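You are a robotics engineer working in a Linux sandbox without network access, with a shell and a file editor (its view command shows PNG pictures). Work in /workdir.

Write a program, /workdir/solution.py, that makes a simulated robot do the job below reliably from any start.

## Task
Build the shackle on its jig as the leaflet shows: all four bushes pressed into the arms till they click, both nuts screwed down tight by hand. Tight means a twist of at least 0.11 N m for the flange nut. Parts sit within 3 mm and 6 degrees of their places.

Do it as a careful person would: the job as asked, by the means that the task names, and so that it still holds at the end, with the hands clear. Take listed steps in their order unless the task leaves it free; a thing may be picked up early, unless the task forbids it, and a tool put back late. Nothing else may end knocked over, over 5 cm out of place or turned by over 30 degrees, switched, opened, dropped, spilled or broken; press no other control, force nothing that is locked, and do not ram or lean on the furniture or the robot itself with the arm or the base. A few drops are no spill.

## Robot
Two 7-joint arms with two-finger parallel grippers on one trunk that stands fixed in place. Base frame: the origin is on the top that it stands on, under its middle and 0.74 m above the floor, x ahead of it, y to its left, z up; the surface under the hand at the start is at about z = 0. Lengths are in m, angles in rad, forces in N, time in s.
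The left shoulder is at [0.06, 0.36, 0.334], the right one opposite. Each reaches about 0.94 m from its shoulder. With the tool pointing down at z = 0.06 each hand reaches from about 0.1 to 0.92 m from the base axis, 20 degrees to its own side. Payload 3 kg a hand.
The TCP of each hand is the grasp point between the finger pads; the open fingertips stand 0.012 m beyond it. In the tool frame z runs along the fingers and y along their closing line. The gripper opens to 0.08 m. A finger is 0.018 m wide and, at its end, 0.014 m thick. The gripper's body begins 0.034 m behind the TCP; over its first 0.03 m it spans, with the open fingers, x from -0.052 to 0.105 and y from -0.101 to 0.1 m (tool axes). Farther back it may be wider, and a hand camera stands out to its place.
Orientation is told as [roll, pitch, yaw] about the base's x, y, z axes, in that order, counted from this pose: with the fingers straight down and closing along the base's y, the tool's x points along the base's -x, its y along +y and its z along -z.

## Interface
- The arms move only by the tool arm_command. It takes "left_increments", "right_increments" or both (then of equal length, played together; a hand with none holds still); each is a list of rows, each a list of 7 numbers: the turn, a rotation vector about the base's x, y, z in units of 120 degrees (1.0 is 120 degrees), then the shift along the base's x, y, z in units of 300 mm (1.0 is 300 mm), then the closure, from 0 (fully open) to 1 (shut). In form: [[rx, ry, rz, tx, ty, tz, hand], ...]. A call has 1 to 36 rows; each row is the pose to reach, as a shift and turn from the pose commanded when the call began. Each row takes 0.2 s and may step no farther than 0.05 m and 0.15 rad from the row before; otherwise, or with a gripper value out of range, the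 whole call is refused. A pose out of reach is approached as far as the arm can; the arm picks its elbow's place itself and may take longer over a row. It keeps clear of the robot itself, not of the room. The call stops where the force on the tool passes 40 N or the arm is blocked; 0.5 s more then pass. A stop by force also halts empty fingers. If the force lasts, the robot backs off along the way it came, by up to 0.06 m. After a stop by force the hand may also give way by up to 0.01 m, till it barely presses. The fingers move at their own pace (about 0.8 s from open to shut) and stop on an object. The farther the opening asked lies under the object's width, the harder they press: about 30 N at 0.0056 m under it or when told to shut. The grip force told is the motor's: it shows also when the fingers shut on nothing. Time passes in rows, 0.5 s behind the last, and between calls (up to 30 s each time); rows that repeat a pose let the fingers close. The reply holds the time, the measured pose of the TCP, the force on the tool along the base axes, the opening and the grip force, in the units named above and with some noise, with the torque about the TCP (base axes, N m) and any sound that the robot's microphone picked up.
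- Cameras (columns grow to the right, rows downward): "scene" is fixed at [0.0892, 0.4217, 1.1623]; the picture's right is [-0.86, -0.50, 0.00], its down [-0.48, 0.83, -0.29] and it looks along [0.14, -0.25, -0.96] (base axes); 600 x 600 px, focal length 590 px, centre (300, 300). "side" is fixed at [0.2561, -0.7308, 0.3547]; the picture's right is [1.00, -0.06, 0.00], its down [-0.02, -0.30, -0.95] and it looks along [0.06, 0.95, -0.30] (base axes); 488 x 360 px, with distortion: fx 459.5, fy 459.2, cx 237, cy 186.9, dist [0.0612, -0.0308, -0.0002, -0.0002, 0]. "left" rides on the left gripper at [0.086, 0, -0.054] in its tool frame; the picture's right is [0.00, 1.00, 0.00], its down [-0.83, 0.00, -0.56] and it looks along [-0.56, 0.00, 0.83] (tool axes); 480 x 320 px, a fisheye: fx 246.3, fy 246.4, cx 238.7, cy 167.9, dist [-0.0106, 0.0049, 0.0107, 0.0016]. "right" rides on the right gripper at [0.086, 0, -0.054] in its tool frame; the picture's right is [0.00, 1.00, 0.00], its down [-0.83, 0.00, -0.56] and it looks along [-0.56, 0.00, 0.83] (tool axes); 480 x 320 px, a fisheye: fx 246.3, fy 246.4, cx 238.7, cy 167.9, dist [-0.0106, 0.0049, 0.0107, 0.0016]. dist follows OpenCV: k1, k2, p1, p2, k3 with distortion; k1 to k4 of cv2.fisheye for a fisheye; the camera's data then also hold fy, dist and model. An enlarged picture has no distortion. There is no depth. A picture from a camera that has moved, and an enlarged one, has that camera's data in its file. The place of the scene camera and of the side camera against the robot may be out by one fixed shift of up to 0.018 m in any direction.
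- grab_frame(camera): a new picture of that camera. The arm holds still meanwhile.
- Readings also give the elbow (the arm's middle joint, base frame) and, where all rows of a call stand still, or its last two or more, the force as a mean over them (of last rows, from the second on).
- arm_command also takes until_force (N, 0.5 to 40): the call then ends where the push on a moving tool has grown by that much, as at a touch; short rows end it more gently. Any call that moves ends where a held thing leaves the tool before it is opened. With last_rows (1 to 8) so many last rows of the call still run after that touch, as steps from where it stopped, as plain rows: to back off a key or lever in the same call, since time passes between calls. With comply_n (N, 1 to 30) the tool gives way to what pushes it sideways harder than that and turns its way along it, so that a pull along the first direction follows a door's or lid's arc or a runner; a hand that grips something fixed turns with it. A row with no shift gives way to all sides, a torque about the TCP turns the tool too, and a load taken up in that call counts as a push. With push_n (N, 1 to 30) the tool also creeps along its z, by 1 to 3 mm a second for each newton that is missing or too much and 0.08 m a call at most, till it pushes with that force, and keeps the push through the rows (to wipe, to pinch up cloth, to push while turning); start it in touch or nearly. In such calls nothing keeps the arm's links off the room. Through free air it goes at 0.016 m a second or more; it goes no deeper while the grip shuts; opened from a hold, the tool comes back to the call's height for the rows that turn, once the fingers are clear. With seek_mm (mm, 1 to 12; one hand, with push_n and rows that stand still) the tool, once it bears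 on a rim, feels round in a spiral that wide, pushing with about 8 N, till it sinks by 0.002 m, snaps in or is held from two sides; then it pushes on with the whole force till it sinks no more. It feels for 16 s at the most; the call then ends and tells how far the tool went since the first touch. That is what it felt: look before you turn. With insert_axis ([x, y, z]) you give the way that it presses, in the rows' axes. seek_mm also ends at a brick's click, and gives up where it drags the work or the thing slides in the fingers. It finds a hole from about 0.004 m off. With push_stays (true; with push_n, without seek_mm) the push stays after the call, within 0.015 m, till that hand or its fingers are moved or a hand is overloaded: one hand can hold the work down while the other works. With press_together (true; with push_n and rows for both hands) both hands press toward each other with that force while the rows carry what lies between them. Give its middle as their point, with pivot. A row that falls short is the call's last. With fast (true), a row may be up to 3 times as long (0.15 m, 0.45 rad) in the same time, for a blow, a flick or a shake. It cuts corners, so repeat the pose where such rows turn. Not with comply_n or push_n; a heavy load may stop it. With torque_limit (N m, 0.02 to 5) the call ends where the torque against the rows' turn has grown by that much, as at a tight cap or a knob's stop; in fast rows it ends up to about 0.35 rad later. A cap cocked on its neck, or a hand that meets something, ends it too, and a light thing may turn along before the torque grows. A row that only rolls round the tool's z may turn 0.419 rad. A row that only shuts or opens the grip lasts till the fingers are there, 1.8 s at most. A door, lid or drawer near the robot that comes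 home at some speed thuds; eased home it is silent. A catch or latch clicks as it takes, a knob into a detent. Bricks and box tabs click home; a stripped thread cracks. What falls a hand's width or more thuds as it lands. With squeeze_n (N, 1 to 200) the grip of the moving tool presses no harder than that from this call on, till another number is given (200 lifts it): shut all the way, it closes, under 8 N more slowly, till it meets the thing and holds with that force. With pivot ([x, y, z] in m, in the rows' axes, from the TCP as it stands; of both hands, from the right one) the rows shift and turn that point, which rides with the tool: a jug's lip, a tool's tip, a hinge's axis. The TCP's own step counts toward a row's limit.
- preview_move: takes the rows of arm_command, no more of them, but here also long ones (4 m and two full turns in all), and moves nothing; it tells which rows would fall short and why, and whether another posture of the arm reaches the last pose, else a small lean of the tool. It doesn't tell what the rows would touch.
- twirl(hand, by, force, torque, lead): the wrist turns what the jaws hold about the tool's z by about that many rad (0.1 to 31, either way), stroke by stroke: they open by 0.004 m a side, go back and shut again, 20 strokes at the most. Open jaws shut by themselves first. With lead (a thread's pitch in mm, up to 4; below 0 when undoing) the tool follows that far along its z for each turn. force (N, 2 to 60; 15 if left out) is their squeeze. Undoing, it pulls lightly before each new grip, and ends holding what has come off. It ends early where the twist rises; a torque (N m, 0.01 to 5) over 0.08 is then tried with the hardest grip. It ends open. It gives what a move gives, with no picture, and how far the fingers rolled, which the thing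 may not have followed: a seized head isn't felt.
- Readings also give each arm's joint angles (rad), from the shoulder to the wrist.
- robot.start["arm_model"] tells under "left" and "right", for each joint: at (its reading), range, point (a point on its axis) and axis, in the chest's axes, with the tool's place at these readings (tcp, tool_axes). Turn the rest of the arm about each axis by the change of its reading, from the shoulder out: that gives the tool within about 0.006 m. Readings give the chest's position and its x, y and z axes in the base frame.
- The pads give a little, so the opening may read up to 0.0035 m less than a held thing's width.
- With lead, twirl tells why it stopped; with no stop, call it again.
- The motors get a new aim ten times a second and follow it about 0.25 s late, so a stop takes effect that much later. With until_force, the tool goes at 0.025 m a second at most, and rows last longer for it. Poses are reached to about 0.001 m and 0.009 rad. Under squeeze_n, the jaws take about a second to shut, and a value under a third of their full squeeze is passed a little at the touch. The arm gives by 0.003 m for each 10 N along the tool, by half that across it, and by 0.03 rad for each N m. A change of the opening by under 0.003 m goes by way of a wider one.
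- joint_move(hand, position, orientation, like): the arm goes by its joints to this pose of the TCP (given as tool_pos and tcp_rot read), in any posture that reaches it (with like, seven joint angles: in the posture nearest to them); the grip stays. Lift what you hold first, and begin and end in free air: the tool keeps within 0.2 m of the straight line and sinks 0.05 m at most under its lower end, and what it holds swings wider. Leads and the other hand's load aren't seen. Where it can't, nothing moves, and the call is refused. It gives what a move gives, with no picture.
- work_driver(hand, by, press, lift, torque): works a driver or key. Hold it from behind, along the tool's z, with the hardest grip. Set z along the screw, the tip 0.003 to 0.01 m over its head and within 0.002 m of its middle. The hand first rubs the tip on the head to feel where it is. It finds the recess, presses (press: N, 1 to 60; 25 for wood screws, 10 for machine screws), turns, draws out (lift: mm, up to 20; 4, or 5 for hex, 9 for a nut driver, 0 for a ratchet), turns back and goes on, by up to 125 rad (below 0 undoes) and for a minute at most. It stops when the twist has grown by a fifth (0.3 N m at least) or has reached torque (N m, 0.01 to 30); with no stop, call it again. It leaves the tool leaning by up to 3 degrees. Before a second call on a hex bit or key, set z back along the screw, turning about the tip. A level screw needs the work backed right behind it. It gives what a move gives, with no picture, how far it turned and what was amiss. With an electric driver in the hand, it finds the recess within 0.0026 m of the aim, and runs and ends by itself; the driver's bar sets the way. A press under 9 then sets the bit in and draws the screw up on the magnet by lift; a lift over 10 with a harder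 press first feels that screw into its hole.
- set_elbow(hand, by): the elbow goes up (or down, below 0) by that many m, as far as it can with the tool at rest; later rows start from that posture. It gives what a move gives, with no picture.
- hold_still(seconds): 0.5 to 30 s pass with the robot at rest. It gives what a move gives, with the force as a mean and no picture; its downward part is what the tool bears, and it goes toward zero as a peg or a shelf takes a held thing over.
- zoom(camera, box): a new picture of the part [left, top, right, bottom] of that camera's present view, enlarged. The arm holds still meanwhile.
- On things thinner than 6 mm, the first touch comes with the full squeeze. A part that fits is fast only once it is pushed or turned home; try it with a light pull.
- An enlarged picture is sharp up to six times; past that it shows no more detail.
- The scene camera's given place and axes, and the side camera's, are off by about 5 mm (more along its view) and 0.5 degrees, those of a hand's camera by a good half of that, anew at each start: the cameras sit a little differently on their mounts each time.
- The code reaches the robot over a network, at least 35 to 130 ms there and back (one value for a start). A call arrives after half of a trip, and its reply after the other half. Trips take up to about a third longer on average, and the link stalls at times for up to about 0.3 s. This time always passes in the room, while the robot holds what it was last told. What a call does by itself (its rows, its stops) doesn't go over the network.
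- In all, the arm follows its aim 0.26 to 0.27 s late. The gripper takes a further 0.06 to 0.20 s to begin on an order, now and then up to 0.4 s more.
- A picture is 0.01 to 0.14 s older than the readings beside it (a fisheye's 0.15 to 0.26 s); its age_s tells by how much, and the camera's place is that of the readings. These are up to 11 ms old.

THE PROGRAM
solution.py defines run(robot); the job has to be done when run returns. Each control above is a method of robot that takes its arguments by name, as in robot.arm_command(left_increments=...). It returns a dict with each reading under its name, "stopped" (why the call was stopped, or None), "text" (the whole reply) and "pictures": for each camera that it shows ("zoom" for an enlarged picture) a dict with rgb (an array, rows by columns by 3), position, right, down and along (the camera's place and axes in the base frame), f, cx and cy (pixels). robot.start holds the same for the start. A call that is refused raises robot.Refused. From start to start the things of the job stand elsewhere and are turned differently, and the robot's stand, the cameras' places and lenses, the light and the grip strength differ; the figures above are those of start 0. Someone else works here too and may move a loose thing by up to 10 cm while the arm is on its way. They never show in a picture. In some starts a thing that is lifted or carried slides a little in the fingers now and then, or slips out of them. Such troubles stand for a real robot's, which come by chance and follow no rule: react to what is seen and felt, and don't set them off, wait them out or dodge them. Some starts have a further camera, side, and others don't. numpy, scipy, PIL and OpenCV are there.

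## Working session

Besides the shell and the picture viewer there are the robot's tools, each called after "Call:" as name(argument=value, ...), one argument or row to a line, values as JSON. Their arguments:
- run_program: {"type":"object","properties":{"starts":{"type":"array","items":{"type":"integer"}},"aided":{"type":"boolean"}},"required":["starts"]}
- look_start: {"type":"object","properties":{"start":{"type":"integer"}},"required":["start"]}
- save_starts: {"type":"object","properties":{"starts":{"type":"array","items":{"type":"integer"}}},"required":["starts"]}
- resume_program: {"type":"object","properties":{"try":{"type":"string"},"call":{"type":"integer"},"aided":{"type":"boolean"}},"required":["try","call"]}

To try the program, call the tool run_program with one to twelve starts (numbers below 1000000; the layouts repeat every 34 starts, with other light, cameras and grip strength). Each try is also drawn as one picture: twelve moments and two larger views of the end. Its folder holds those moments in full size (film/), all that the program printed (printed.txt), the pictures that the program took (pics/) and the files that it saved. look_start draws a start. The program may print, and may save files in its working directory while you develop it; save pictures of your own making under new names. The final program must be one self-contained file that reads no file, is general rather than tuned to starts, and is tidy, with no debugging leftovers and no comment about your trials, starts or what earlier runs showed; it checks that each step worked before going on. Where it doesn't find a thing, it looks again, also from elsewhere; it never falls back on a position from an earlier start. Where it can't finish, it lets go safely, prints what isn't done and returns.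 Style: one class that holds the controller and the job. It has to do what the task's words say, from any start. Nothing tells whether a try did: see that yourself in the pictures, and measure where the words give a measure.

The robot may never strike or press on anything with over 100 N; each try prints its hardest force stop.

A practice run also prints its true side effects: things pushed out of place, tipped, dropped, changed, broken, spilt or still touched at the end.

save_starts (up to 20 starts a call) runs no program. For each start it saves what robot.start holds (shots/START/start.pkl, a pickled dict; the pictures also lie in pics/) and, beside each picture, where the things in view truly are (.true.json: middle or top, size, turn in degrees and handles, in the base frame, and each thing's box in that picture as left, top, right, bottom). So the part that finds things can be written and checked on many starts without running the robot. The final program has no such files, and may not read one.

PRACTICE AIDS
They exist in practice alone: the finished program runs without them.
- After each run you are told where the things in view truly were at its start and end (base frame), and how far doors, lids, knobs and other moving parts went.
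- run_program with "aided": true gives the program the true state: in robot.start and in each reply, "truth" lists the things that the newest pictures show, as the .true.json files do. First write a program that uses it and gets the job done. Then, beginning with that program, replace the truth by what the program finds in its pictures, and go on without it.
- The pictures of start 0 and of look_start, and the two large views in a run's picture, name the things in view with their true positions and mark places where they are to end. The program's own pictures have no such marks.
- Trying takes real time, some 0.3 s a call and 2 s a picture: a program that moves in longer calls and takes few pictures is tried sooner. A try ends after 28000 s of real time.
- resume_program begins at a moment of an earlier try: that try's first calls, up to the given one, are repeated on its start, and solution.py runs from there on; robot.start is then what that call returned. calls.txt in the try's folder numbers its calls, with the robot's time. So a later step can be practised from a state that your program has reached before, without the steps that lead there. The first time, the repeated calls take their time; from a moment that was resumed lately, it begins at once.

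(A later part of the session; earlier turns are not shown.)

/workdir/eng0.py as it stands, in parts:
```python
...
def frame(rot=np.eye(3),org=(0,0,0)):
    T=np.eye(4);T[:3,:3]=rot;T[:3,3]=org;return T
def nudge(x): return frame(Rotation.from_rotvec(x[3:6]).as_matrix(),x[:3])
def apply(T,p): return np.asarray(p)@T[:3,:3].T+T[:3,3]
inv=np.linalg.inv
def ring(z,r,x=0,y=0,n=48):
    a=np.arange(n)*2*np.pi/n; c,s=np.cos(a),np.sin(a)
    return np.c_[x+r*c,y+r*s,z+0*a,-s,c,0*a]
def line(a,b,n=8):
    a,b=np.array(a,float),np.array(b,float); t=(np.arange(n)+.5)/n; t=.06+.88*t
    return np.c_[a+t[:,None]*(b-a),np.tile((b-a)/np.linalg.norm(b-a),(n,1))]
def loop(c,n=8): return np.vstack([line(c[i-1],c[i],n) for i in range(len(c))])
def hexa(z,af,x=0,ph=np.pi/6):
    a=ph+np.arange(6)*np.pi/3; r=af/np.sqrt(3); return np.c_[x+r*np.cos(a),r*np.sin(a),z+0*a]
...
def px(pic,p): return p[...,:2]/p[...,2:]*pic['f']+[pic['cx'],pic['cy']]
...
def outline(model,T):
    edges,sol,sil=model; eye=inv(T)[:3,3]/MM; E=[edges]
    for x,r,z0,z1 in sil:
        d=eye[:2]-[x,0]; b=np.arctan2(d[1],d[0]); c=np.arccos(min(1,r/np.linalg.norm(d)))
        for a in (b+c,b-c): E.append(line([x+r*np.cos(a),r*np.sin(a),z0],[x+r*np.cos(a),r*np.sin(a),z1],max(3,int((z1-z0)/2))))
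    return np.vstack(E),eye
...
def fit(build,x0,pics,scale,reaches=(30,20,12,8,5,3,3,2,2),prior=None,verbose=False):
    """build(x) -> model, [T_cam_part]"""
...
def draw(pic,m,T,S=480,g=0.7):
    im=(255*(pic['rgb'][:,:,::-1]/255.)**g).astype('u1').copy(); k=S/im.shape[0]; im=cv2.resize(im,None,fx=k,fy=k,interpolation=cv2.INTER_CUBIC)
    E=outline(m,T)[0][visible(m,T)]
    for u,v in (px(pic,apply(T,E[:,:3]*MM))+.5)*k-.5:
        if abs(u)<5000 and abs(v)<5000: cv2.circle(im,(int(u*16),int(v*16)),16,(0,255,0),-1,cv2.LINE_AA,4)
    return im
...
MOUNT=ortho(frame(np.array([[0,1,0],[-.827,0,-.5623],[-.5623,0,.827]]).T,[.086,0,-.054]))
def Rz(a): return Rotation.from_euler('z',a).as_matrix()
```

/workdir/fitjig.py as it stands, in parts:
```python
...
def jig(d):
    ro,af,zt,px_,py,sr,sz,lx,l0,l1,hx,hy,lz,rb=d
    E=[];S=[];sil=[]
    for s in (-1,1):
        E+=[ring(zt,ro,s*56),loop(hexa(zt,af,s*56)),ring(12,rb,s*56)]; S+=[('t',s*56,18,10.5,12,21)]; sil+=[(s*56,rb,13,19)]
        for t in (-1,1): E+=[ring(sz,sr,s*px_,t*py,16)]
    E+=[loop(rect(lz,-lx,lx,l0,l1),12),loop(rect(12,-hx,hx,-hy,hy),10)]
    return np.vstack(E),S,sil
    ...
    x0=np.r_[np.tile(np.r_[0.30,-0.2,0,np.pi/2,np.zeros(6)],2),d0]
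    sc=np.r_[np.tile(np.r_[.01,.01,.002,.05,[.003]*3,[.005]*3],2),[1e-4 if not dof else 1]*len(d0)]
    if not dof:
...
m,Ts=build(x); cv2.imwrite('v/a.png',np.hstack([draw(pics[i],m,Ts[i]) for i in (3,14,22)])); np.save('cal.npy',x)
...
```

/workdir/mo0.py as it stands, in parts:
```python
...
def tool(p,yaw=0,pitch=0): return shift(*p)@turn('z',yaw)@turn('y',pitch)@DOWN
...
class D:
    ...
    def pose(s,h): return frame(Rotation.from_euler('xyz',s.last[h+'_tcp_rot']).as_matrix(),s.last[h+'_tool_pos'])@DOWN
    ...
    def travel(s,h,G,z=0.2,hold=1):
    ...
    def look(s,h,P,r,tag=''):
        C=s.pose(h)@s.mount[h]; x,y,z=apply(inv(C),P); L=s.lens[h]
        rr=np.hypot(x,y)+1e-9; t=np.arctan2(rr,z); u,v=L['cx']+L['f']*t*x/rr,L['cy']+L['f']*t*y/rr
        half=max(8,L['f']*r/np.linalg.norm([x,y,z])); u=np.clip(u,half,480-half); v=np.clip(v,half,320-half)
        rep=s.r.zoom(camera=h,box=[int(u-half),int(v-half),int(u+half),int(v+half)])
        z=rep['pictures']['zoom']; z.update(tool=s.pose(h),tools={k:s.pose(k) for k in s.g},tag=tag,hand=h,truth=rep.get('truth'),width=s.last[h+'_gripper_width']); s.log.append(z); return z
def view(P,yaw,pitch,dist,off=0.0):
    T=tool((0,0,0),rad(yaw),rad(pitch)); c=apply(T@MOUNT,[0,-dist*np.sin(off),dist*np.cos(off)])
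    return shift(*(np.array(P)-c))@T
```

View /workdir/v/a.png

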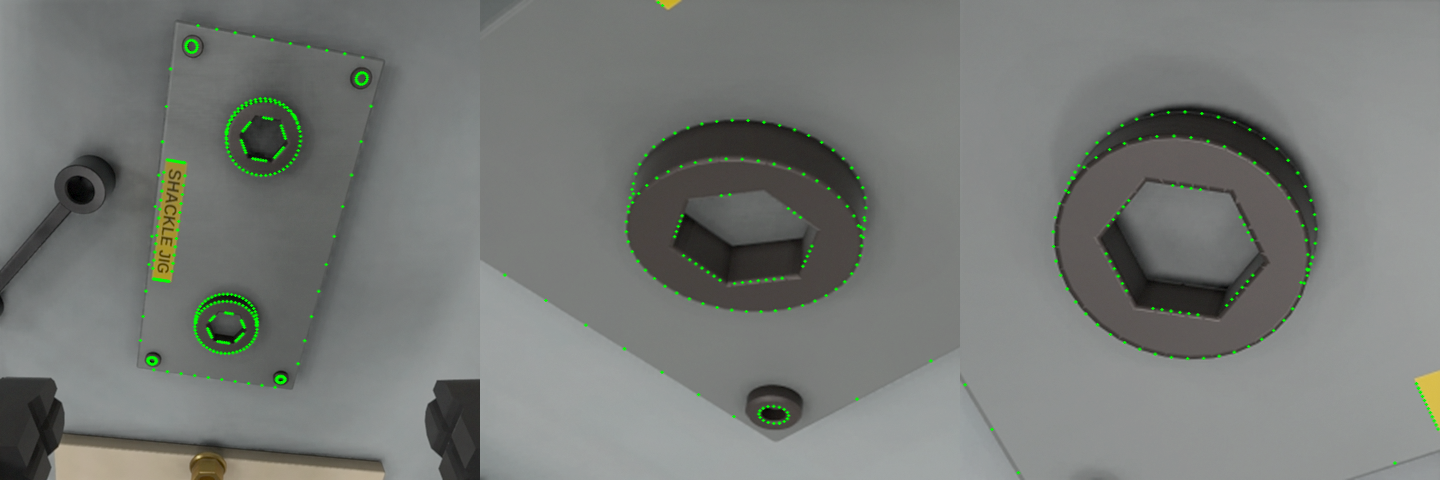

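```bash
cd /workdir; sed -i 's/hx,hy,lz,rb=d/hx,hy,lz,rb,sx=d/; s/s\*56/s*sx/g; s/^d0=.*/d0=[18,20.3,20,91,40.5,2.5,15,35.2,35.8,46.8,100,49.6,12.,18,55.6]/; s/18,10.5,12,21/18,11.5,12,20/' fitjig.py; sed -i 's/np.r_\[.01,.01,.002,.05/np.r_[.01,.01,.0001,.05/' fitjig.py; python3 fitjig.py | head -6
cat > fitparts.py <<'E'
from eng0 import *
import pickle
np.set_printoptions(precision=2,suppress=True,linewidth=170)
L=pickle.load(open('runs/008_start2/log.pkl','rb'))+pickle.load(open('runs/007_start2/log.pkl','rb'))
for z in L:
    z['cx']-=.5; z['cy']-=.5
    if isinstance(z['tool'],tuple): z['tool']=frame(z['tool'][1],z['tool'][0])
c=np.load('cal.npy'); M={'left':MOUNT@nudge(c[4:10]),'right':MOUNT@nudge(c[14:20])}
def bush(d):
    R,r,b,zf,zt,rt=d
    return np.vstack([ring(zt,R),ring(zt,b),ring(zf,R),ring(zf,r),ring(0.,rt),ring(1.2,r),ring(0,b)]),[('t',0,R,b,zf,zt),('t',0,r,b,1,zf+1)],[(0,R,zf,zt),(0,r,1,zf)]
def nut(d):
    R,af,b,zf,zt=d
    h0,h1=hexa(zf,af),hexa(zt,af)
    return np.vstack([ring(0,R),ring(zf,R),ring(zt,b),ring(0,b),loop(h0),loop(h1)]+[line(a,e,4) for a,e in zip(h0,h1)]),[('t',0,R,b,0,zf),('t',0,af/2,b,0,zt)],[]
def bolt(d):
    R,r,af,z0,z1,zt,th,rt=d
    h0,h1=hexa(0,af),hexa(z0,af)
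    return np.vstack([ring(z0,R),ring(z1,R),ring(z1,r,n=24),ring(th,r,n=24),ring(zt,rt,n=24),loop(h0)]+[line(a,e,4) for a,e in zip(h0,h1)]),[('t',0,R,0,z0,z1),('t',0,r,0,0,zt),('t',0,af/2,0,0,z0+1)],[(0,r,z1+2,zt-2)]
def link(d):
    sx,R,b,h,w,z0,z1=d
    E=[];S=[('b',(-sx+R-3,-w,z0),(sx-R+3,w,z1))];sil=[]
    for s in (-1,1):
        E+=[ring(z,q,s*sx) for z in (0,h) for q in (R,b)]+[line([-sx+R,s*w,z],[sx-R,s*w,z],24) for z in (z0,z1)]; S+=[('t',s*sx,R,b,0,h)]; sil+=[(s*sx,R,0,h)]
    return np.vstack(E),S,sil
ims=[]
def go(idx,mk,d0,poses,show,free=1):
    pics=[L[i] for g in idx for i in g]; grp=[k for k,g in enumerate(idx) for i in g]; n=len(idx)
    def build(x): return mk(x[3*n:]),[inv(z['tool']@M[z['hand']])@frame(Rz(x[3*k+2]),[x[3*k],x[3*k+1],0])@poses[k][1] for z,k in zip(pics,grp)]
    x=np.r_[np.concatenate([p[0] for p in poses]),d0]
    x=fit(build,x,pics,np.r_[[.002,.002,.1]*n,[1e-4]*len(d0)],reaches=(16,12,8,6))
    x=fit(build,x,pics,np.r_[[.002,.002,.1]*n,[free]*len(d0)],reaches=(8,6,5,4,3,3))
    print(mk.__name__,[(x[3*k:3*k+2]*1000,np.degrees(x[3*k+2]).round(1)) for k in range(n)],x[3*n:]); m,Ts=build(x)
    ims.extend(draw(pics[i],m,Ts[i],400) for i in show)
I=np.eye(4); r=np.radians
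go([[25,26],[27,28]],bush,[14.8,9.8,6.6,13,20,8.8],[([.356,.243,0],frame(np.diag([1.,-1,-1]),[0,0,.02])),([.169,.114,0],I)],[1,3])
N=len(L)-31
go([[29,30],[N+25,N+26]],nut,[13,18,6.2,2.5,13],[([.132,-.023,r(137)],I),([.307,-.375,r(98)],frame(org=[0,0,.012]))],[1])
go([[15,16,17,18,19,20]],bolt,[13.5,6,18,9,12,92,62,5],[([.294,-.055,r(-87)],I)],[1,5])
go([[21,22,23,24]],link,[55.6,17,10,14,10,1,13],[([.426,.085,r(-88)],frame(org=[0,0,.02]))],[2,3])
go([[43,44,N+27,N+28,N+29,N+30]],link,[55.6,12.5,6.8,22,4,5,17],[([.183,-.231,r(56)],I)],[1])
cv2.imwrite('v/a.png',np.vstack([np.hstack(ims[:4]),np.hstack(ims[4:8])]))
E
python3 fitparts.py
```

```text
[ 299.83 -200.08   -0.1 ] 89.99 [-0.8   0.09 -0.76] [ 0.08 -0.28 -0.17]
[ 300.03 -199.87    0.06] 90.2 [ 4.53 -2.31  0.98] [-0.2   0.    0.07]
[ 18.   20.3  20.   91.   40.5   2.5  15.   35.2  35.8  46.8 100.   49.6  12.   18.   55.6]
[ 299.88 -200.07   -0.15] 90.16 [-1.18 -0.08 -0.94] [ 0.06 -0.19 -0.31]
[ 300.04 -199.87    0.13] 90.01 [ 4.83 -1.99  0.64] [-0.12 -0.06  0.25]
[ 18.1   20.36  19.84  90.95  40.46   2.66  14.71  35.21  35.86  46.81 100.11  49.27  12.11  18.16  55.64]Traceback (most recent call last):
  File "/workdir/fitparts.py", line 36, in <module>
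    go([[25,26],[27,28]],bush,[14.8,9.8,6.6,13,20,8.8],[([.356,.243,0],frame(np.diag([1.,-1,-1]),[0,0,.02])),([.169,.114,0],I)],[1,3])
    ~~^^^^^^^^^^^^^^^^^^^^^^^^^^^^^^^^^^^^^^^^^^^^^^^^^^^^^^^^^^^^^^^^^^^^^^^^^^^^^^^^^^^^^^^^^^^^^^^^^^^^^^^^^^^^^^^^^^^^^^^^^^^^^^^^
  File "/workdir/fitparts.py", line 32, in go
    x=fit(build,x,pics,np.r_[[.002,.002,.1]*n,[free]*len(d0)],reaches=(8,6,5,4,3,3))
  File "/workdir/eng0.py", line 64, in fit
    J=np.stack([(res(x+1e-3*scale[i]*np.eye(len(x))[i])-r)/1e-3 for i in range(len(x))],1)
                 ~~~^^^^^^^^^^^^^^^^^^^^^^^^^^^^^^^^^^^
  File "/workdir/eng0.py", line 62, in res
    return np.concatenate([(px(p,apply(T,outline(m,T)[0][k[0],:3]*MM))*k[1]).sum(1)-k[2] for p,T,k in zip(pics,Ts,M)])
                                         ~~~~~~~~~~~~~~~^^^^^^^^^
IndexError: boolean index did not match indexed array along axis 0; size of axis is 354 but size of corresponding boolean axis is 352
```

View /workdir/v/a.png

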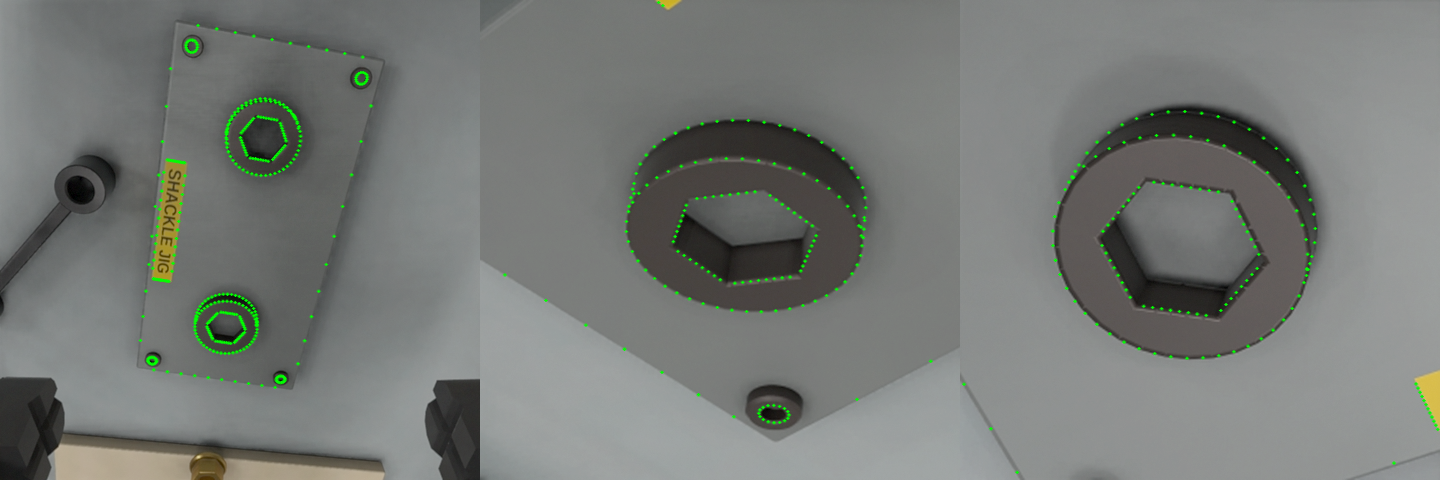

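```bash
cd /workdir; sed -i 's/max(3,int((z1-z0)\/2))/(30 if z1-z0>40 else 5)/' eng0.py; python3 fitparts.py
```

```text
bush [(array([355.58, 243.56]), np.float64(-0.0)), (array([168.59, 114.75]), np.float64(-0.0))] [15.13 10.    6.54 12.61 19.6   8.94]
nut [(array([132.05, -22.54]), np.float64(137.8)), (array([ 305.7 , -374.65]), np.float64(97.3))] [13.09 18.24  6.52  2.57 13.02]
bolt [(array([294.02, -54.71]), np.float64(-86.7))] [13.63  5.99 19.34  8.37 10.64 91.61 63.53  4.16]
link [(array([425.5 ,  85.46]), np.float64(-88.3))] [55.44 16.96 10.87 14.27 10.91  0.02 13.36]
link [(array([ 182.53, -231.38]), np.float64(55.4))] [55.27 12.78  7.38 22.13  4.16  4.43 16.55]
```

View /workdir/v/a.png

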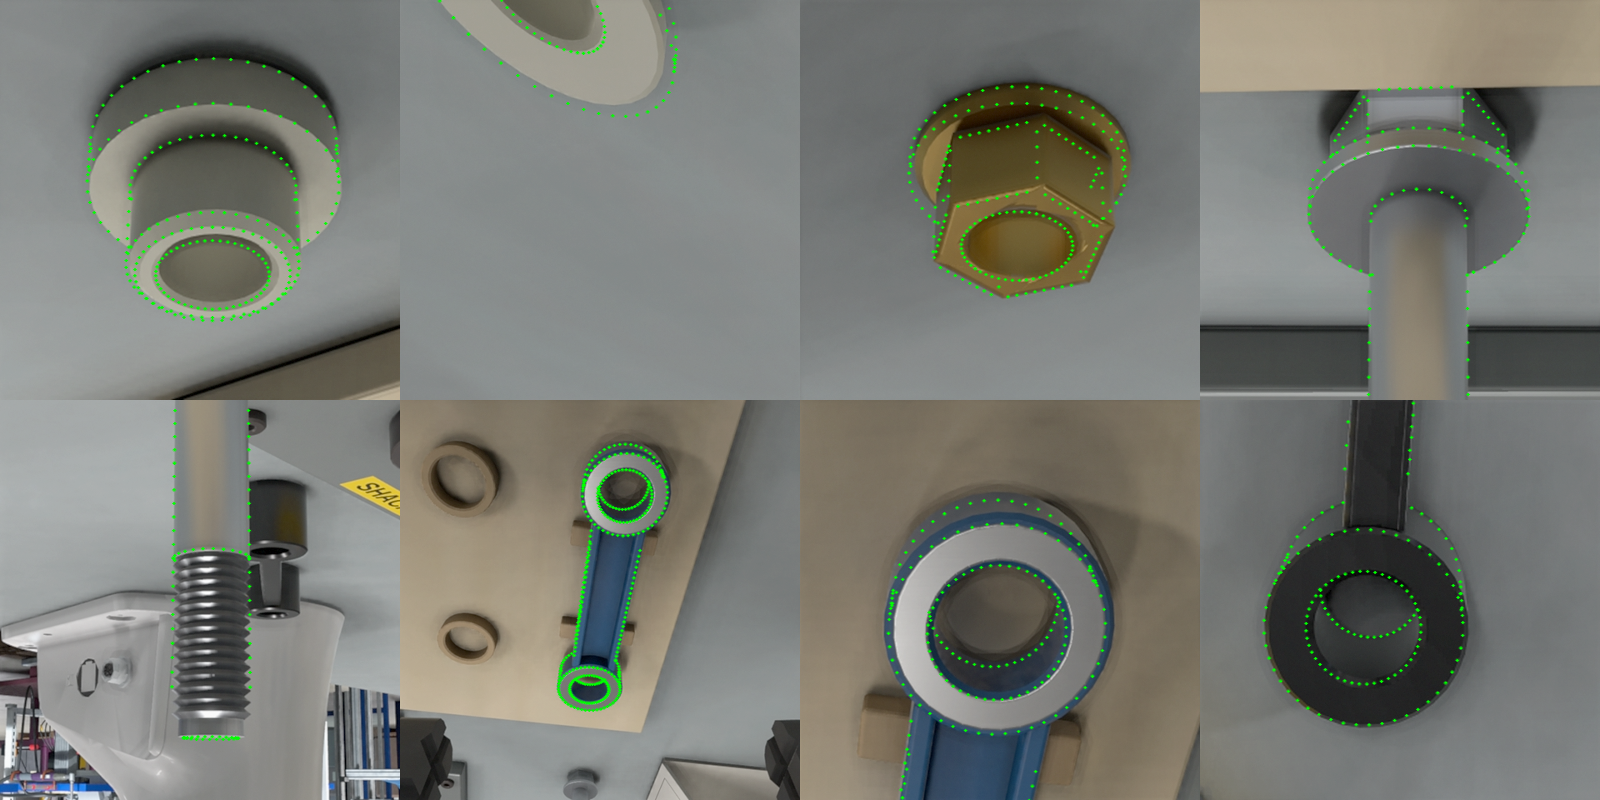

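```bash
cd /workdir
head -c 300 runs/005_start2/printed.txt; echo; python3 - <<'E'
import pickle
for s in range(0,34):
    d=pickle.load(open(f'/workdir/shots/{s}/start.pkl','rb')); print(s,[round(v,2) for v in d['left_tool_pos']+d['right_tool_pos']],round(d['pictures']['left']['f']),end=' | ')
E
cat mo0.py - > solution.py <<'E'
def run(robot):
    d=D(robot); t0=time.time()
    for h,s in (('left',1),('right',-1)): d.travel(h,view((.30,s*.42,0),0,34.2,.42),z=.33)
    for h,s in (('left',1),('right',-1)):
        for y in (.42,.14):
            d.travel(h,view((.30,s*y,0),0,34.2,.42),z=.3)
            for dx in (-.135,.125):
                for dy in (-.135,.135): d.look(h,(.30+dx,s*y+dy,0),.128,'survey')
            z=robot.grab_frame(camera=h)['pictures'][h]; z.update(tool=d.pose(h),tag='raw',hand=h); d.log.append(z)
        d.travel(h,tool((.28,s*.66,.4)))
    print(round(t0),round(time.time()))
    pickle.dump(d.log,open('log.pkl','wb'))
E
```

```text
/workdir/runs/005_start2 ['.link', 'solution.py', 'printed.txt', 'pics']
time: 0.0
left_tool_pos: [0.5535, -0.005, 0.2982]
left_tcp_rot: [0.0, 0.0, 0.0]
left_ft_force: [-0.3, 1.0, -0.3]
left_wrist_torque: [0.01, 0.0, 0.02]
left_gripper_width: 0.0801
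left_finger_force: 0.1
left_joint angles: [0.576, 
0 [0.07, 0.78, 0.34, 0.54, 0.04, 0.26] 246 | 1 [0.46, 0.26, 0.33, 0.47, -0.14, 0.34] 246 | 2 [0.55, -0.01, 0.3, 0.42, -0.48, 0.35] 246 | 3 [0.55, 0.1, 0.25, 0.55, -0.38, 0.3] 246 | 4 [0.48, 0.26, 0.35, 0.5, -0.13, 0.34] 246 | 5 [0.61, 0.11, 0.29, 0.53, -0.26, 0.33] 246 | 6 [0.55, -0.0, 0.33, 0.42, -0.39, 0.35] 246 | 7 [0.44, 0.35, 0.34, 0.66, -0.08, 0.27] 246 | 8 [0.46, 0.48, 0.3, 0.62, 0.08, 0.25] 246 | 9 [0.36, 0.37, 0.27, 0.65, 0.0, 0.29] 246 | 10 [0.59, 0.19, 0.31, 0.56, -0.29, 0.25] 246 | 11 [0.42, 0.52, 0.35, 0.58, 0.07, 0.26] 246 | 12 [0.61, -0.08, 0.24, 0.47, -0.48, 0.29] 246 | 13 [0.4, 0.54, 0.25, 0.56, 0.07, 0.32] 246 | 14 [0.55, -0.1, 0.3, 0.47, -0.48, 0.3] 246 | 15 [0.38, 0.56, 0.29, 0.55, 0.1, 0.31] 246 | 16 [0.59, -0.04, 0.32, 0.38, -0.5, 0.34] 246 | 17 [0.32, 0.44, 0.32, 0.48, 0.0, 0.26] 246 | 18 [0.56, -0.07, 0.27, 0.39, -0.55, 0.24] 246 | 19 [0.42, 0.44, 0.35, 0.48, 0.01, 0.25] 246 | 20 [0.6, 0.24, 0.25, 0.51, -0.29, 0.25] 246 | 21 [0.48, 0.29, 0.28, 0.54, -0.14, 0.34] 246 | 22 [0.48, -0.04, 0.31, 0.38, -0.46, 0.33] 246 | 23 [0.58, 0.06, 0.3, 0.37, -0.37, 0.32] 246 | 24 [0.52, 0.44, 0.26, 0.58, -0.08, 0.28] 246 | 25 [0.62, 0.04, 0.3, 0.45, -0.5, 0.31] 246 | 26 [0.62, 0.31, 0.3, 0.66, -0.17, 0.29] 246 | 27 [0.6, -0.1, 0.31, 0.38, -0.55, 0.31] 246 | 28 [0.54, 0.41, 0.29, 0.54, -0.14, 0.27] 246 | 29 [0.47, 0.51, 0.3, 0.57, 0.02, 0.26] 246 | 30 [0.56, 0.36, 0.31, 0.66, -0.22, 0.31] 246 | 31 [0.55, -0.1, 0.33, 0.38, -0.52, 0.35] 246 | 32 [0.59, 0.04, 0.25, 0.55, -0.39, 0.26] 246 | 33 [0.56, 0.07, 0.31, 0.47, -0.42, 0.3] 246 | 
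```

Call:
run_program(
  starts=[0,1,3,6,11,20,23,27],
  aided=true,
)

```text
start 0: the program ran to its end; ended at 28 s after 29 calls; force stops 0; side effects: none; picture: runs/009_start0/film.png
truly, at the start (base frame, m): shackle arm middle [0.402, 0.456, 0.027], turned -92.0 degrees; shackle arm middle [0.284, -0.064, 0.027], turned -92.0 degrees; shackle bolt middle [0.255, 0.61, 0.046], turned -13.0 degrees; shackle bolt middle [0.317, 0.356, 0.058], turned 56.0 degrees; twin spacer middle [0.242, 0.066, 0.011], turned 178.0 degrees; flanged bush middle [0.187, 0.478, 0.01], turned 59.0 degrees; flanged bush middle [0.287, 0.409, 0.022], turned -175.0 degrees; flanged bush middle [0.126, -0.169, 0.022], turned -158.0 degrees; flanged bush middle [0.265, -0.234, 0.01], turned 128.0 degrees; flange nut middle [0.289, 0.195, 0.019], turned -30.0 degrees; flange nut middle [0.092, 0.008, 0.014], turned 139.0 degrees; leaflet middle [0.646, 0.277, 0.133], turned -92.0 degrees; spacer kit board middle [0.212, -0.062, 0.01], turned -92.0 degrees
truly, at the end (base frame, m): shackle arm middle [0.402, 0.456, 0.027], turned -92.0 degrees; shackle arm middle [0.284, -0.064, 0.027], turned -92.0 degrees; shackle bolt middle [0.255, 0.61, 0.046], turned -13.0 degrees; shackle bolt middle [0.317, 0.356, 0.058], turned 56.0 degrees; twin spacer middle [0.242, 0.066, 0.011], turned 178.0 degrees; flanged bush middle [0.187, 0.478, 0.01], turned 59.0 degrees; flanged bush middle [0.287, 0.409, 0.022], turned -175.0 degrees; flanged bush middle [0.126, -0.169, 0.022], turned -158.0 degrees; flanged bush middle [0.265, -0.234, 0.01], turned 128.0 degrees; flange nut middle [0.289, 0.195, 0.019], turned -30.0 degrees; flange nut middle [0.092, 0.008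, 0.014], turned 139.0 degrees; bolt kit board middle [0.33, 0.458, 0.01], turned -92.0 degrees
1797876527 1797876590

start 1: the program ran to its end; ended at 23 s after 28 calls; force stops 0; side effects: none; picture: runs/009_start1/film.png
truly, at the start (base frame, m): shackle arm middle [0.359, 0.311, 0.027], turned -87.0 degrees; shackle arm middle [0.361, -0.224, 0.027], turned -69.0 degrees; shackle bolt middle [0.372, 0.15, 0.046], turned -71.0 degrees; shackle bolt middle [0.381, 0.026, 0.046], turned 106.0 degrees; twin spacer middle [0.225, -0.013, 0.022], turned 135.0 degrees; flanged bush middle [0.138, 0.452, 0.01], turned 97.0 degrees; flanged bush middle [0.265, 0.319, 0.022], turned -128.0 degrees; flanged bush middle [0.252, -0.208, 0.022], turned -153.0 degrees; flanged bush middle [0.263, -0.366, 0.022], turned 67.0 degrees; flange nut middle [0.156, 0.254, 0.007], turned 125.0 degrees; flange nut middle [0.355, -0.072, 0.007], turned -178.0 degrees; leaflet middle [0.553, 0.148, 0.133], turned -93.0 degrees; bolt kit board middle [0.287, 0.306, 0.01], turned -87.0 degrees; spacer kit board middle [0.294, -0.251, 0.01], turned -69.0 degrees
truly, at the end (base frame, m): shackle arm middle [0.359, 0.311, 0.027], turned -87.0 degrees; shackle arm middle [0.361, -0.224, 0.027], turned -69.0 degrees; shackle bolt middle [0.372, 0.15, 0.046], turned -71.0 degrees; shackle bolt middle [0.381, 0.026, 0.046], turned 106.0 degrees; twin spacer middle [0.225, -0.013, 0.022], turned 135.0 degrees; flanged bush middle [0.138, 0.452, 0.01], turned 97.0 degrees; flanged bush middle [0.265, 0.319, 0.022], turned -128.0 degrees; flanged bush middle [0.252, -0.208, 0.022], turned -153.0 degrees; flanged bush middle [0.263, -0.366, 0.022], turned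 67.0 degrees; flange nut middle [0.156, 0.254, 0.007], turned 125.0 degrees; flange nut middle [0.355, -0.072, 0.007], turned -178.0 degrees
off 0.003080741291682035 None [-0.15 -0.4   0.01  2.47 -0.08  1.67 -0.13] [-0.026, -0.41, -0.119, 2.471, -0.115, 1.677, -0.098]
off 0.0031983200224624665 None [ 0.52 -0.25 -0.01  2.33  0.27  1.59  0.44] [0.257, -0.243, 0.239, 2.325, 0.314, 1.602, 0.389]
off 0.004227374268085165 None [-0.15 -0.4   0.01  2.47 -0.08  1.67 -0.13] [0.808, -0.625, -0.848, 2.457, -0.34, 1.758, 0.257]
1797876503 1797876570

start 3: the program ran to its end; ended at 26 s after 30 calls; force stops 0; side effects: none; picture: runs/009_start3/film.png
truly, at the start (base frame, m): shackle arm middle [0.407, 0.2, 0.027], turned -94.0 degrees; shackle arm middle [0.428, -0.404, 0.027], turned -100.0 degrees; shackle bolt middle [0.359, 0.088, 0.058], turned 62.0 degrees; shackle bolt middle [0.206, -0.077, 0.046], turned 179.0 degrees; twin spacer middle [0.234, -0.221, 0.011], turned -24.0 degrees; flanged bush middle [0.296, 0.343, 0.012], turned -128.0 degrees; flanged bush middle [0.212, 0.272, 0.01], turned -17.0 degrees; flanged bush middle [0.345, -0.423, 0.022], turned 173.0 degrees; flanged bush middle [0.341, -0.477, 0.022], turned -2.0 degrees; flange nut middle [0.144, 0.141, 0.007], turned 55.0 degrees; flange nut middle [0.396, -0.319, 0.019], turned -106.0 degrees; leaflet middle [0.602, 0.001, 0.133], turned -82.0 degrees; bolt kit board middle [0.335, 0.204, 0.01], turned -94.0 degrees; spacer kit board middle [0.357, -0.391, 0.01], turned -100.0 degrees
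truly, at the end (base frame, m): shackle arm middle [0.407, 0.2, 0.027], turned -94.0 degrees; shackle arm middle [0.428, -0.404, 0.027], turned -100.0 degrees; shackle bolt middle [0.359, 0.088, 0.058], turned 62.0 degrees; shackle bolt middle [0.206, -0.077, 0.046], turned 179.0 degrees; twin spacer middle [0.234, -0.221, 0.011], turned -24.0 degrees; flanged bush middle [0.296, 0.343, 0.012], turned -128.0 degrees; flanged bush middle [0.212, 0.272, 0.01], turned -17.0 degrees; flanged bush middle [0.345, -0.423, 0.022], turned 173.0 degrees; flanged bush middle [0.341, -0.477, 0.022], turned -2.0 degrees; flange nut middle [0.144, 0.141, 0.007], turned 55.0 degrees; flange nut middle [0.396, -0.319, 0.019], turned -106.0 degrees
off 0.00489764835022281 None [ 0.52 -0.24 -0.01  2.33  0.27  1.59  0.44] [0.691, -0.239, -0.175, 2.332, 0.241, 1.571, 0.466]
off 0.005213444159094804 None [-0.94 -0.59 -0.    2.46 -0.    1.27 -0.94] [0.035, -0.866, -0.731, 2.428, -0.538, 1.457, -0.424]
off 0.004090232267243494 None [-0.94 -0.59 -0.    2.46 -0.    1.27 -0.94] [-0.387, -0.663, -0.44, 2.449, -0.276, 1.321, -0.672]
1797876528 1797876589

start 6: the program ran to its end; ended at 22 s after 28 calls; force stops 0; side effects: none; picture: runs/009_start6/film.png
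truly, at the start (base frame, m): shackle arm middle [0.444, 0.134, 0.027], turned -95.0 degrees; shackle arm middle [0.349, -0.371, 0.027], turned -73.0 degrees; shackle bolt middle [0.157, -0.076, 0.046], turned -118.0 degrees; shackle bolt middle [0.346, 0.318, 0.01], turned 149.0 degrees; twin spacer middle [0.389, -0.141, 0.018], turned -47.0 degrees; flanged bush middle [0.207, 0.311, 0.01], turned -93.0 degrees; flanged bush middle [0.2, 0.153, 0.01], turned 85.0 degrees; flanged bush middle [0.238, -0.425, 0.022], turned -7.0 degrees; flanged bush middle [0.23, -0.587, 0.01], turned 96.0 degrees; flange nut middle [0.116, 0.068, 0.007], turned 166.0 degrees; flange nut middle [0.251, -0.364, 0.019], turned -120.0 degrees; leaflet middle [0.625, -0.125, 0.133], turned -88.0 degrees; spacer kit board middle [0.281, -0.392, 0.01], turned -73.0 degrees; bolt kit board middle [0.372, 0.141, 0.01], turned -95.0 degrees
truly, at the end (base frame, m): shackle arm middle [0.444, 0.134, 0.027], turned -95.0 degrees; shackle arm middle [0.349, -0.371, 0.027], turned -73.0 degrees; shackle bolt middle [0.157, -0.076, 0.046], turned -118.0 degrees; shackle bolt middle [0.346, 0.318, 0.01], turned 149.0 degrees; twin spacer middle [0.389, -0.141, 0.018], turned -47.0 degrees; flanged bush middle [0.207, 0.311, 0.01], turned -93.0 degrees; flanged bush middle [0.2, 0.153, 0.01], turned 85.0 degrees; flanged bush middle [0.238, -0.425, 0.022], turned -7.0 degrees; flanged bush middle [0.23, -0.587, 0.01], turned 96.0 degrees; flange nut middle [0.116, 0.068, 0.007], turned 166.0 degrees; flange nut middle [0.251, -0.364, 0.019], turned -120.0 degrees
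1797876501 1797876561

start 11: the program ran to its end; ended at 25 s after 29 calls; force stops 0; side effects: none; picture: runs/009_start11/film.png
truly, at the start (base frame, m): shackle arm middle [0.445, 0.357, 0.027], turned -89.0 degrees; shackle arm middle [0.366, -0.167, 0.027], turned -70.0 degrees; shackle bolt middle [0.185, 0.241, 0.046], turned 51.0 degrees; shackle bolt middle [0.379, 0.368, 0.058], turned 119.0 degrees; twin spacer middle [0.388, 0.116, 0.018], turned -146.0 degrees; flanged bush middle [0.318, 0.41, 0.022], turned 0.0 degrees; flanged bush middle [0.23, 0.381, 0.014], turned 92.0 degrees; flanged bush middle [0.255, -0.168, 0.022], turned -37.0 degrees; flanged bush middle [0.27, -0.258, 0.022], turned 109.0 degrees; flange nut middle [0.277, 0.312, 0.019], turned -116.0 degrees; flange nut middle [0.148, 0.13, 0.007], turned -26.0 degrees; leaflet middle [0.614, -0.016, 0.133], turned -93.0 degrees; bolt kit board middle [0.373, 0.356, 0.01], turned -89.0 degrees
truly, at the end (base frame, m): shackle arm middle [0.445, 0.357, 0.027], turned -89.0 degrees; shackle arm middle [0.366, -0.167, 0.027], turned -70.0 degrees; shackle bolt middle [0.185, 0.241, 0.046], turned 51.0 degrees; shackle bolt middle [0.379, 0.368, 0.058], turned 119.0 degrees; twin spacer middle [0.388, 0.116, 0.018], turned -146.0 degrees; flanged bush middle [0.318, 0.41, 0.022], turned 0.0 degrees; flanged bush middle [0.23, 0.381, 0.014], turned 92.0 degrees; flanged bush middle [0.255, -0.168, 0.022], turned -37.0 degrees; flanged bush middle [0.27, -0.258, 0.022], turned 109.0 degrees; flange nut middle [0.277, 0.312, 0.019], turned -116.0 degrees; flange nut middle [0.148, 0.13, 0.007], turned -26.0 degrees
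off 0.003083854770102391 None [-0.15 -0.41  0.01  2.47 -0.08  1.67 -0.13] [0.175, -0.424, -0.298, 2.461, -0.159, 1.688, -0.03]
1797876501 1797876565

start 20: the program ran to its end; ended at 24 s after 30 calls; force stops 0; side effects: none; picture: runs/009_start20/film.png
truly, at the start (base frame, m): shackle arm middle [0.417, 0.185, 0.027], turned -92.0 degrees; shackle arm middle [0.404, -0.357, 0.027], turned -91.0 degrees; shackle bolt middle [0.393, 0.357, 0.01], turned -10.0 degrees; shackle bolt middle [0.167, 0.107, 0.046], turned 164.0 degrees; twin spacer middle [0.344, -0.068, 0.021], turned -138.0 degrees; flanged bush middle [0.237, 0.237, 0.022], turned 49.0 degrees; flanged bush middle [0.252, 0.169, 0.022], turned 98.0 degrees; flanged bush middle [0.186, -0.39, 0.01], turned 165.0 degrees; flanged bush middle [0.273, -0.461, 0.022], turned -41.0 degrees; flange nut middle [0.151, 0.044, 0.007], turned -116.0 degrees; flange nut middle [0.051, -0.217, 0.007], turned 55.0 degrees; leaflet middle [0.595, -0.056, 0.133], turned -94.0 degrees; spacer kit board middle [0.332, -0.355, 0.01], turned -91.0 degrees; bolt kit board middle [0.345, 0.188, 0.01], turned -92.0 degrees
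truly, at the end (base frame, m): shackle arm middle [0.417, 0.185, 0.027], turned -92.0 degrees; shackle arm middle [0.404, -0.357, 0.027], turned -91.0 degrees; shackle bolt middle [0.393, 0.357, 0.01], turned -10.0 degrees; shackle bolt middle [0.167, 0.107, 0.046], turned 164.0 degrees; twin spacer middle [0.344, -0.068, 0.021], turned -138.0 degrees; flanged bush middle [0.237, 0.237, 0.022], turned 49.0 degrees; flanged bush middle [0.252, 0.169, 0.022], turned 98.0 degrees; flanged bush middle [0.186, -0.39, 0.01], turned 165.0 degrees; flanged bush middle [0.273, -0.461, 0.022], turned -41.0 degrees; flange nut middle [0.151, 0.044, 0.007], turned -116.0 degrees; flange nut middle [0.051, -0.217, 0.007], turned 55.0 degrees
off 0.003574865803406758 None [-0.15 -0.4   0.01  2.47 -0.08  1.67 -0.13] [-0.021, -0.396, -0.113, 2.463, -0.108, 1.669, -0.091]
1797876530 1797876591

start 23: the program ran to its end; ended at 25 s after 29 calls; force stops 0; side effects: none; picture: runs/009_start23/film.png
truly, at the start (base frame, m): shackle arm middle [0.444, 0.168, 0.027], turned -91.0 degrees; shackle arm middle [0.426, -0.38, 0.027], turned -97.0 degrees; shackle bolt middle [0.176, -0.107, 0.01], turned -53.0 degrees; shackle bolt middle [0.296, -0.114, 0.058], turned 59.0 degrees; twin spacer middle [0.227, -0.293, 0.018], turned 149.0 degrees; flanged bush middle [0.343, 0.204, 0.022], turned -92.0 degrees; flanged bush middle [0.154, 0.177, 0.01], turned -27.0 degrees; flanged bush middle [0.32, -0.348, 0.022], turned 63.0 degrees; flanged bush middle [0.351, -0.419, 0.022], turned -63.0 degrees; flange nut middle [0.275, 0.079, 0.019], turned 102.0 degrees; flange nut middle [0.17, -0.149, 0.007], turned 135.0 degrees; spacer kit board middle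 [0.355, -0.371, 0.01], turned -97.0 degrees; leaflet middle [0.626, -0.208, 0.133], turned -98.0 degrees; bolt kit board middle [0.372, 0.17, 0.01], turned -91.0 degrees
truly, at the end (base frame, m): shackle arm middle [0.444, 0.168, 0.027], turned -91.0 degrees; shackle arm middle [0.426, -0.38, 0.027], turned -97.0 degrees; shackle bolt middle [0.176, -0.107, 0.01], turned -53.0 degrees; shackle bolt middle [0.296, -0.114, 0.058], turned 59.0 degrees; twin spacer middle [0.227, -0.293, 0.018], turned 149.0 degrees; flanged bush middle [0.343, 0.204, 0.022], turned -92.0 degrees; flanged bush middle [0.154, 0.177, 0.01], turned -27.0 degrees; flanged bush middle [0.32, -0.348, 0.022], turned 63.0 degrees; flanged bush middle [0.351, -0.419, 0.022], turned -63.0 degrees; flange nut middle [0.275, 0.079, 0.019], turned 102.0 degrees; flange nut middle [0.17, -0.149, 0.007], turned 135.0 degrees
1797876502 1797876570

start 27: the program ran to its end; ended at 27 s after 30 calls; force stops 0; side effects: none; picture: runs/009_start27/film.png
truly, at the start (base frame, m): shackle arm middle [0.425, 0.135, 0.027], turned -88.0 degrees; shackle arm middle [0.404, -0.345, 0.027], turned -87.0 degrees; shackle bolt middle [0.228, 0.038, 0.046], turned 101.0 degrees; shackle bolt middle [0.174, -0.15, 0.046], turned 91.0 degrees; twin spacer middle [0.356, -0.499, 0.012], turned 170.0 degrees; flanged bush middle [0.266, 0.172, 0.022], turned -14.0 degrees; flanged bush middle [0.164, 0.125, 0.01], turned 81.0 degrees; flanged bush middle [0.174, -0.373, 0.01], turned -11.0 degrees; flanged bush middle [0.219, -0.526, 0.01], turned -20.0 degrees; flange nut middle [0.348, 0.035, 0.019], turned -137.0 degrees; flange nut middle [0.088, -0.166, 0.007], turned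 -118.0 degrees; leaflet middle [0.647, -0.189, 0.133], turned -92.0 degrees; spacer kit board middle [0.332, -0.348, 0.01], turned -87.0 degrees
truly, at the end (base frame, m): shackle arm middle [0.425, 0.135, 0.027], turned -88.0 degrees; shackle arm middle [0.404, -0.345, 0.027], turned -87.0 degrees; shackle bolt middle [0.228, 0.038, 0.046], turned 101.0 degrees; shackle bolt middle [0.174, -0.15, 0.046], turned 91.0 degrees; twin spacer middle [0.356, -0.499, 0.012], turned 170.0 degrees; flanged bush middle [0.266, 0.172, 0.022], turned -14.0 degrees; flanged bush middle [0.164, 0.125, 0.01], turned 81.0 degrees; flanged bush middle [0.174, -0.373, 0.01], turned -11.0 degrees; flanged bush middle [0.219, -0.526, 0.01], turned -20.0 degrees; flange nut middle [0.348, 0.035, 0.019], turned -137.0 degrees; flange nut middle [0.088, -0.166, 0.007], turned -118.0 degrees
1797876524 1797876587
```

```bash
ls /workdir/runs
```

```text
002_start1
004_start2
005_start2
006_start2
007_start2
008_start2
009_start0
009_start1
009_start11
009_start20
009_start23
009_start27
009_start3
009_start6
```

```bash
cd /workdir
cat > mos.py <<'E'
from eng0 import *
import pickle,sys
ims=[]
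for s in sys.argv[1:]:
    L=[z for z in pickle.load(open(f'runs/009_start{s}/log.pkl','rb')) if z['tag']=='survey']
    X,Y=np.meshgrid(0.58-np.arange(580)*.001,0.7-np.arange(1400)*.001,indexing='ij'); P=np.stack([X,Y,0*X+.006],-1)
    out=np.zeros(X.shape+(3,),'u1'); best=np.full(X.shape,9.)
    for z in L:
        C=z['tool']@MOUNT; uv=px(z,apply(inv(C),P)).astype('f4'); ok=((uv>0)&(uv<479)).all(-1); d=np.abs(Y-C[1,3]); m=ok&(d<best); best[m]=d[m]
        out[m]=cv2.remap(z['rgb'],uv[...,0],uv[...,1],1)[m]
    ims.append(out[:,:,::-1])
cv2.imwrite('v/a.png',np.vstack(ims))
E
python3 mos.py 0 23
```

```text
(no output)
```

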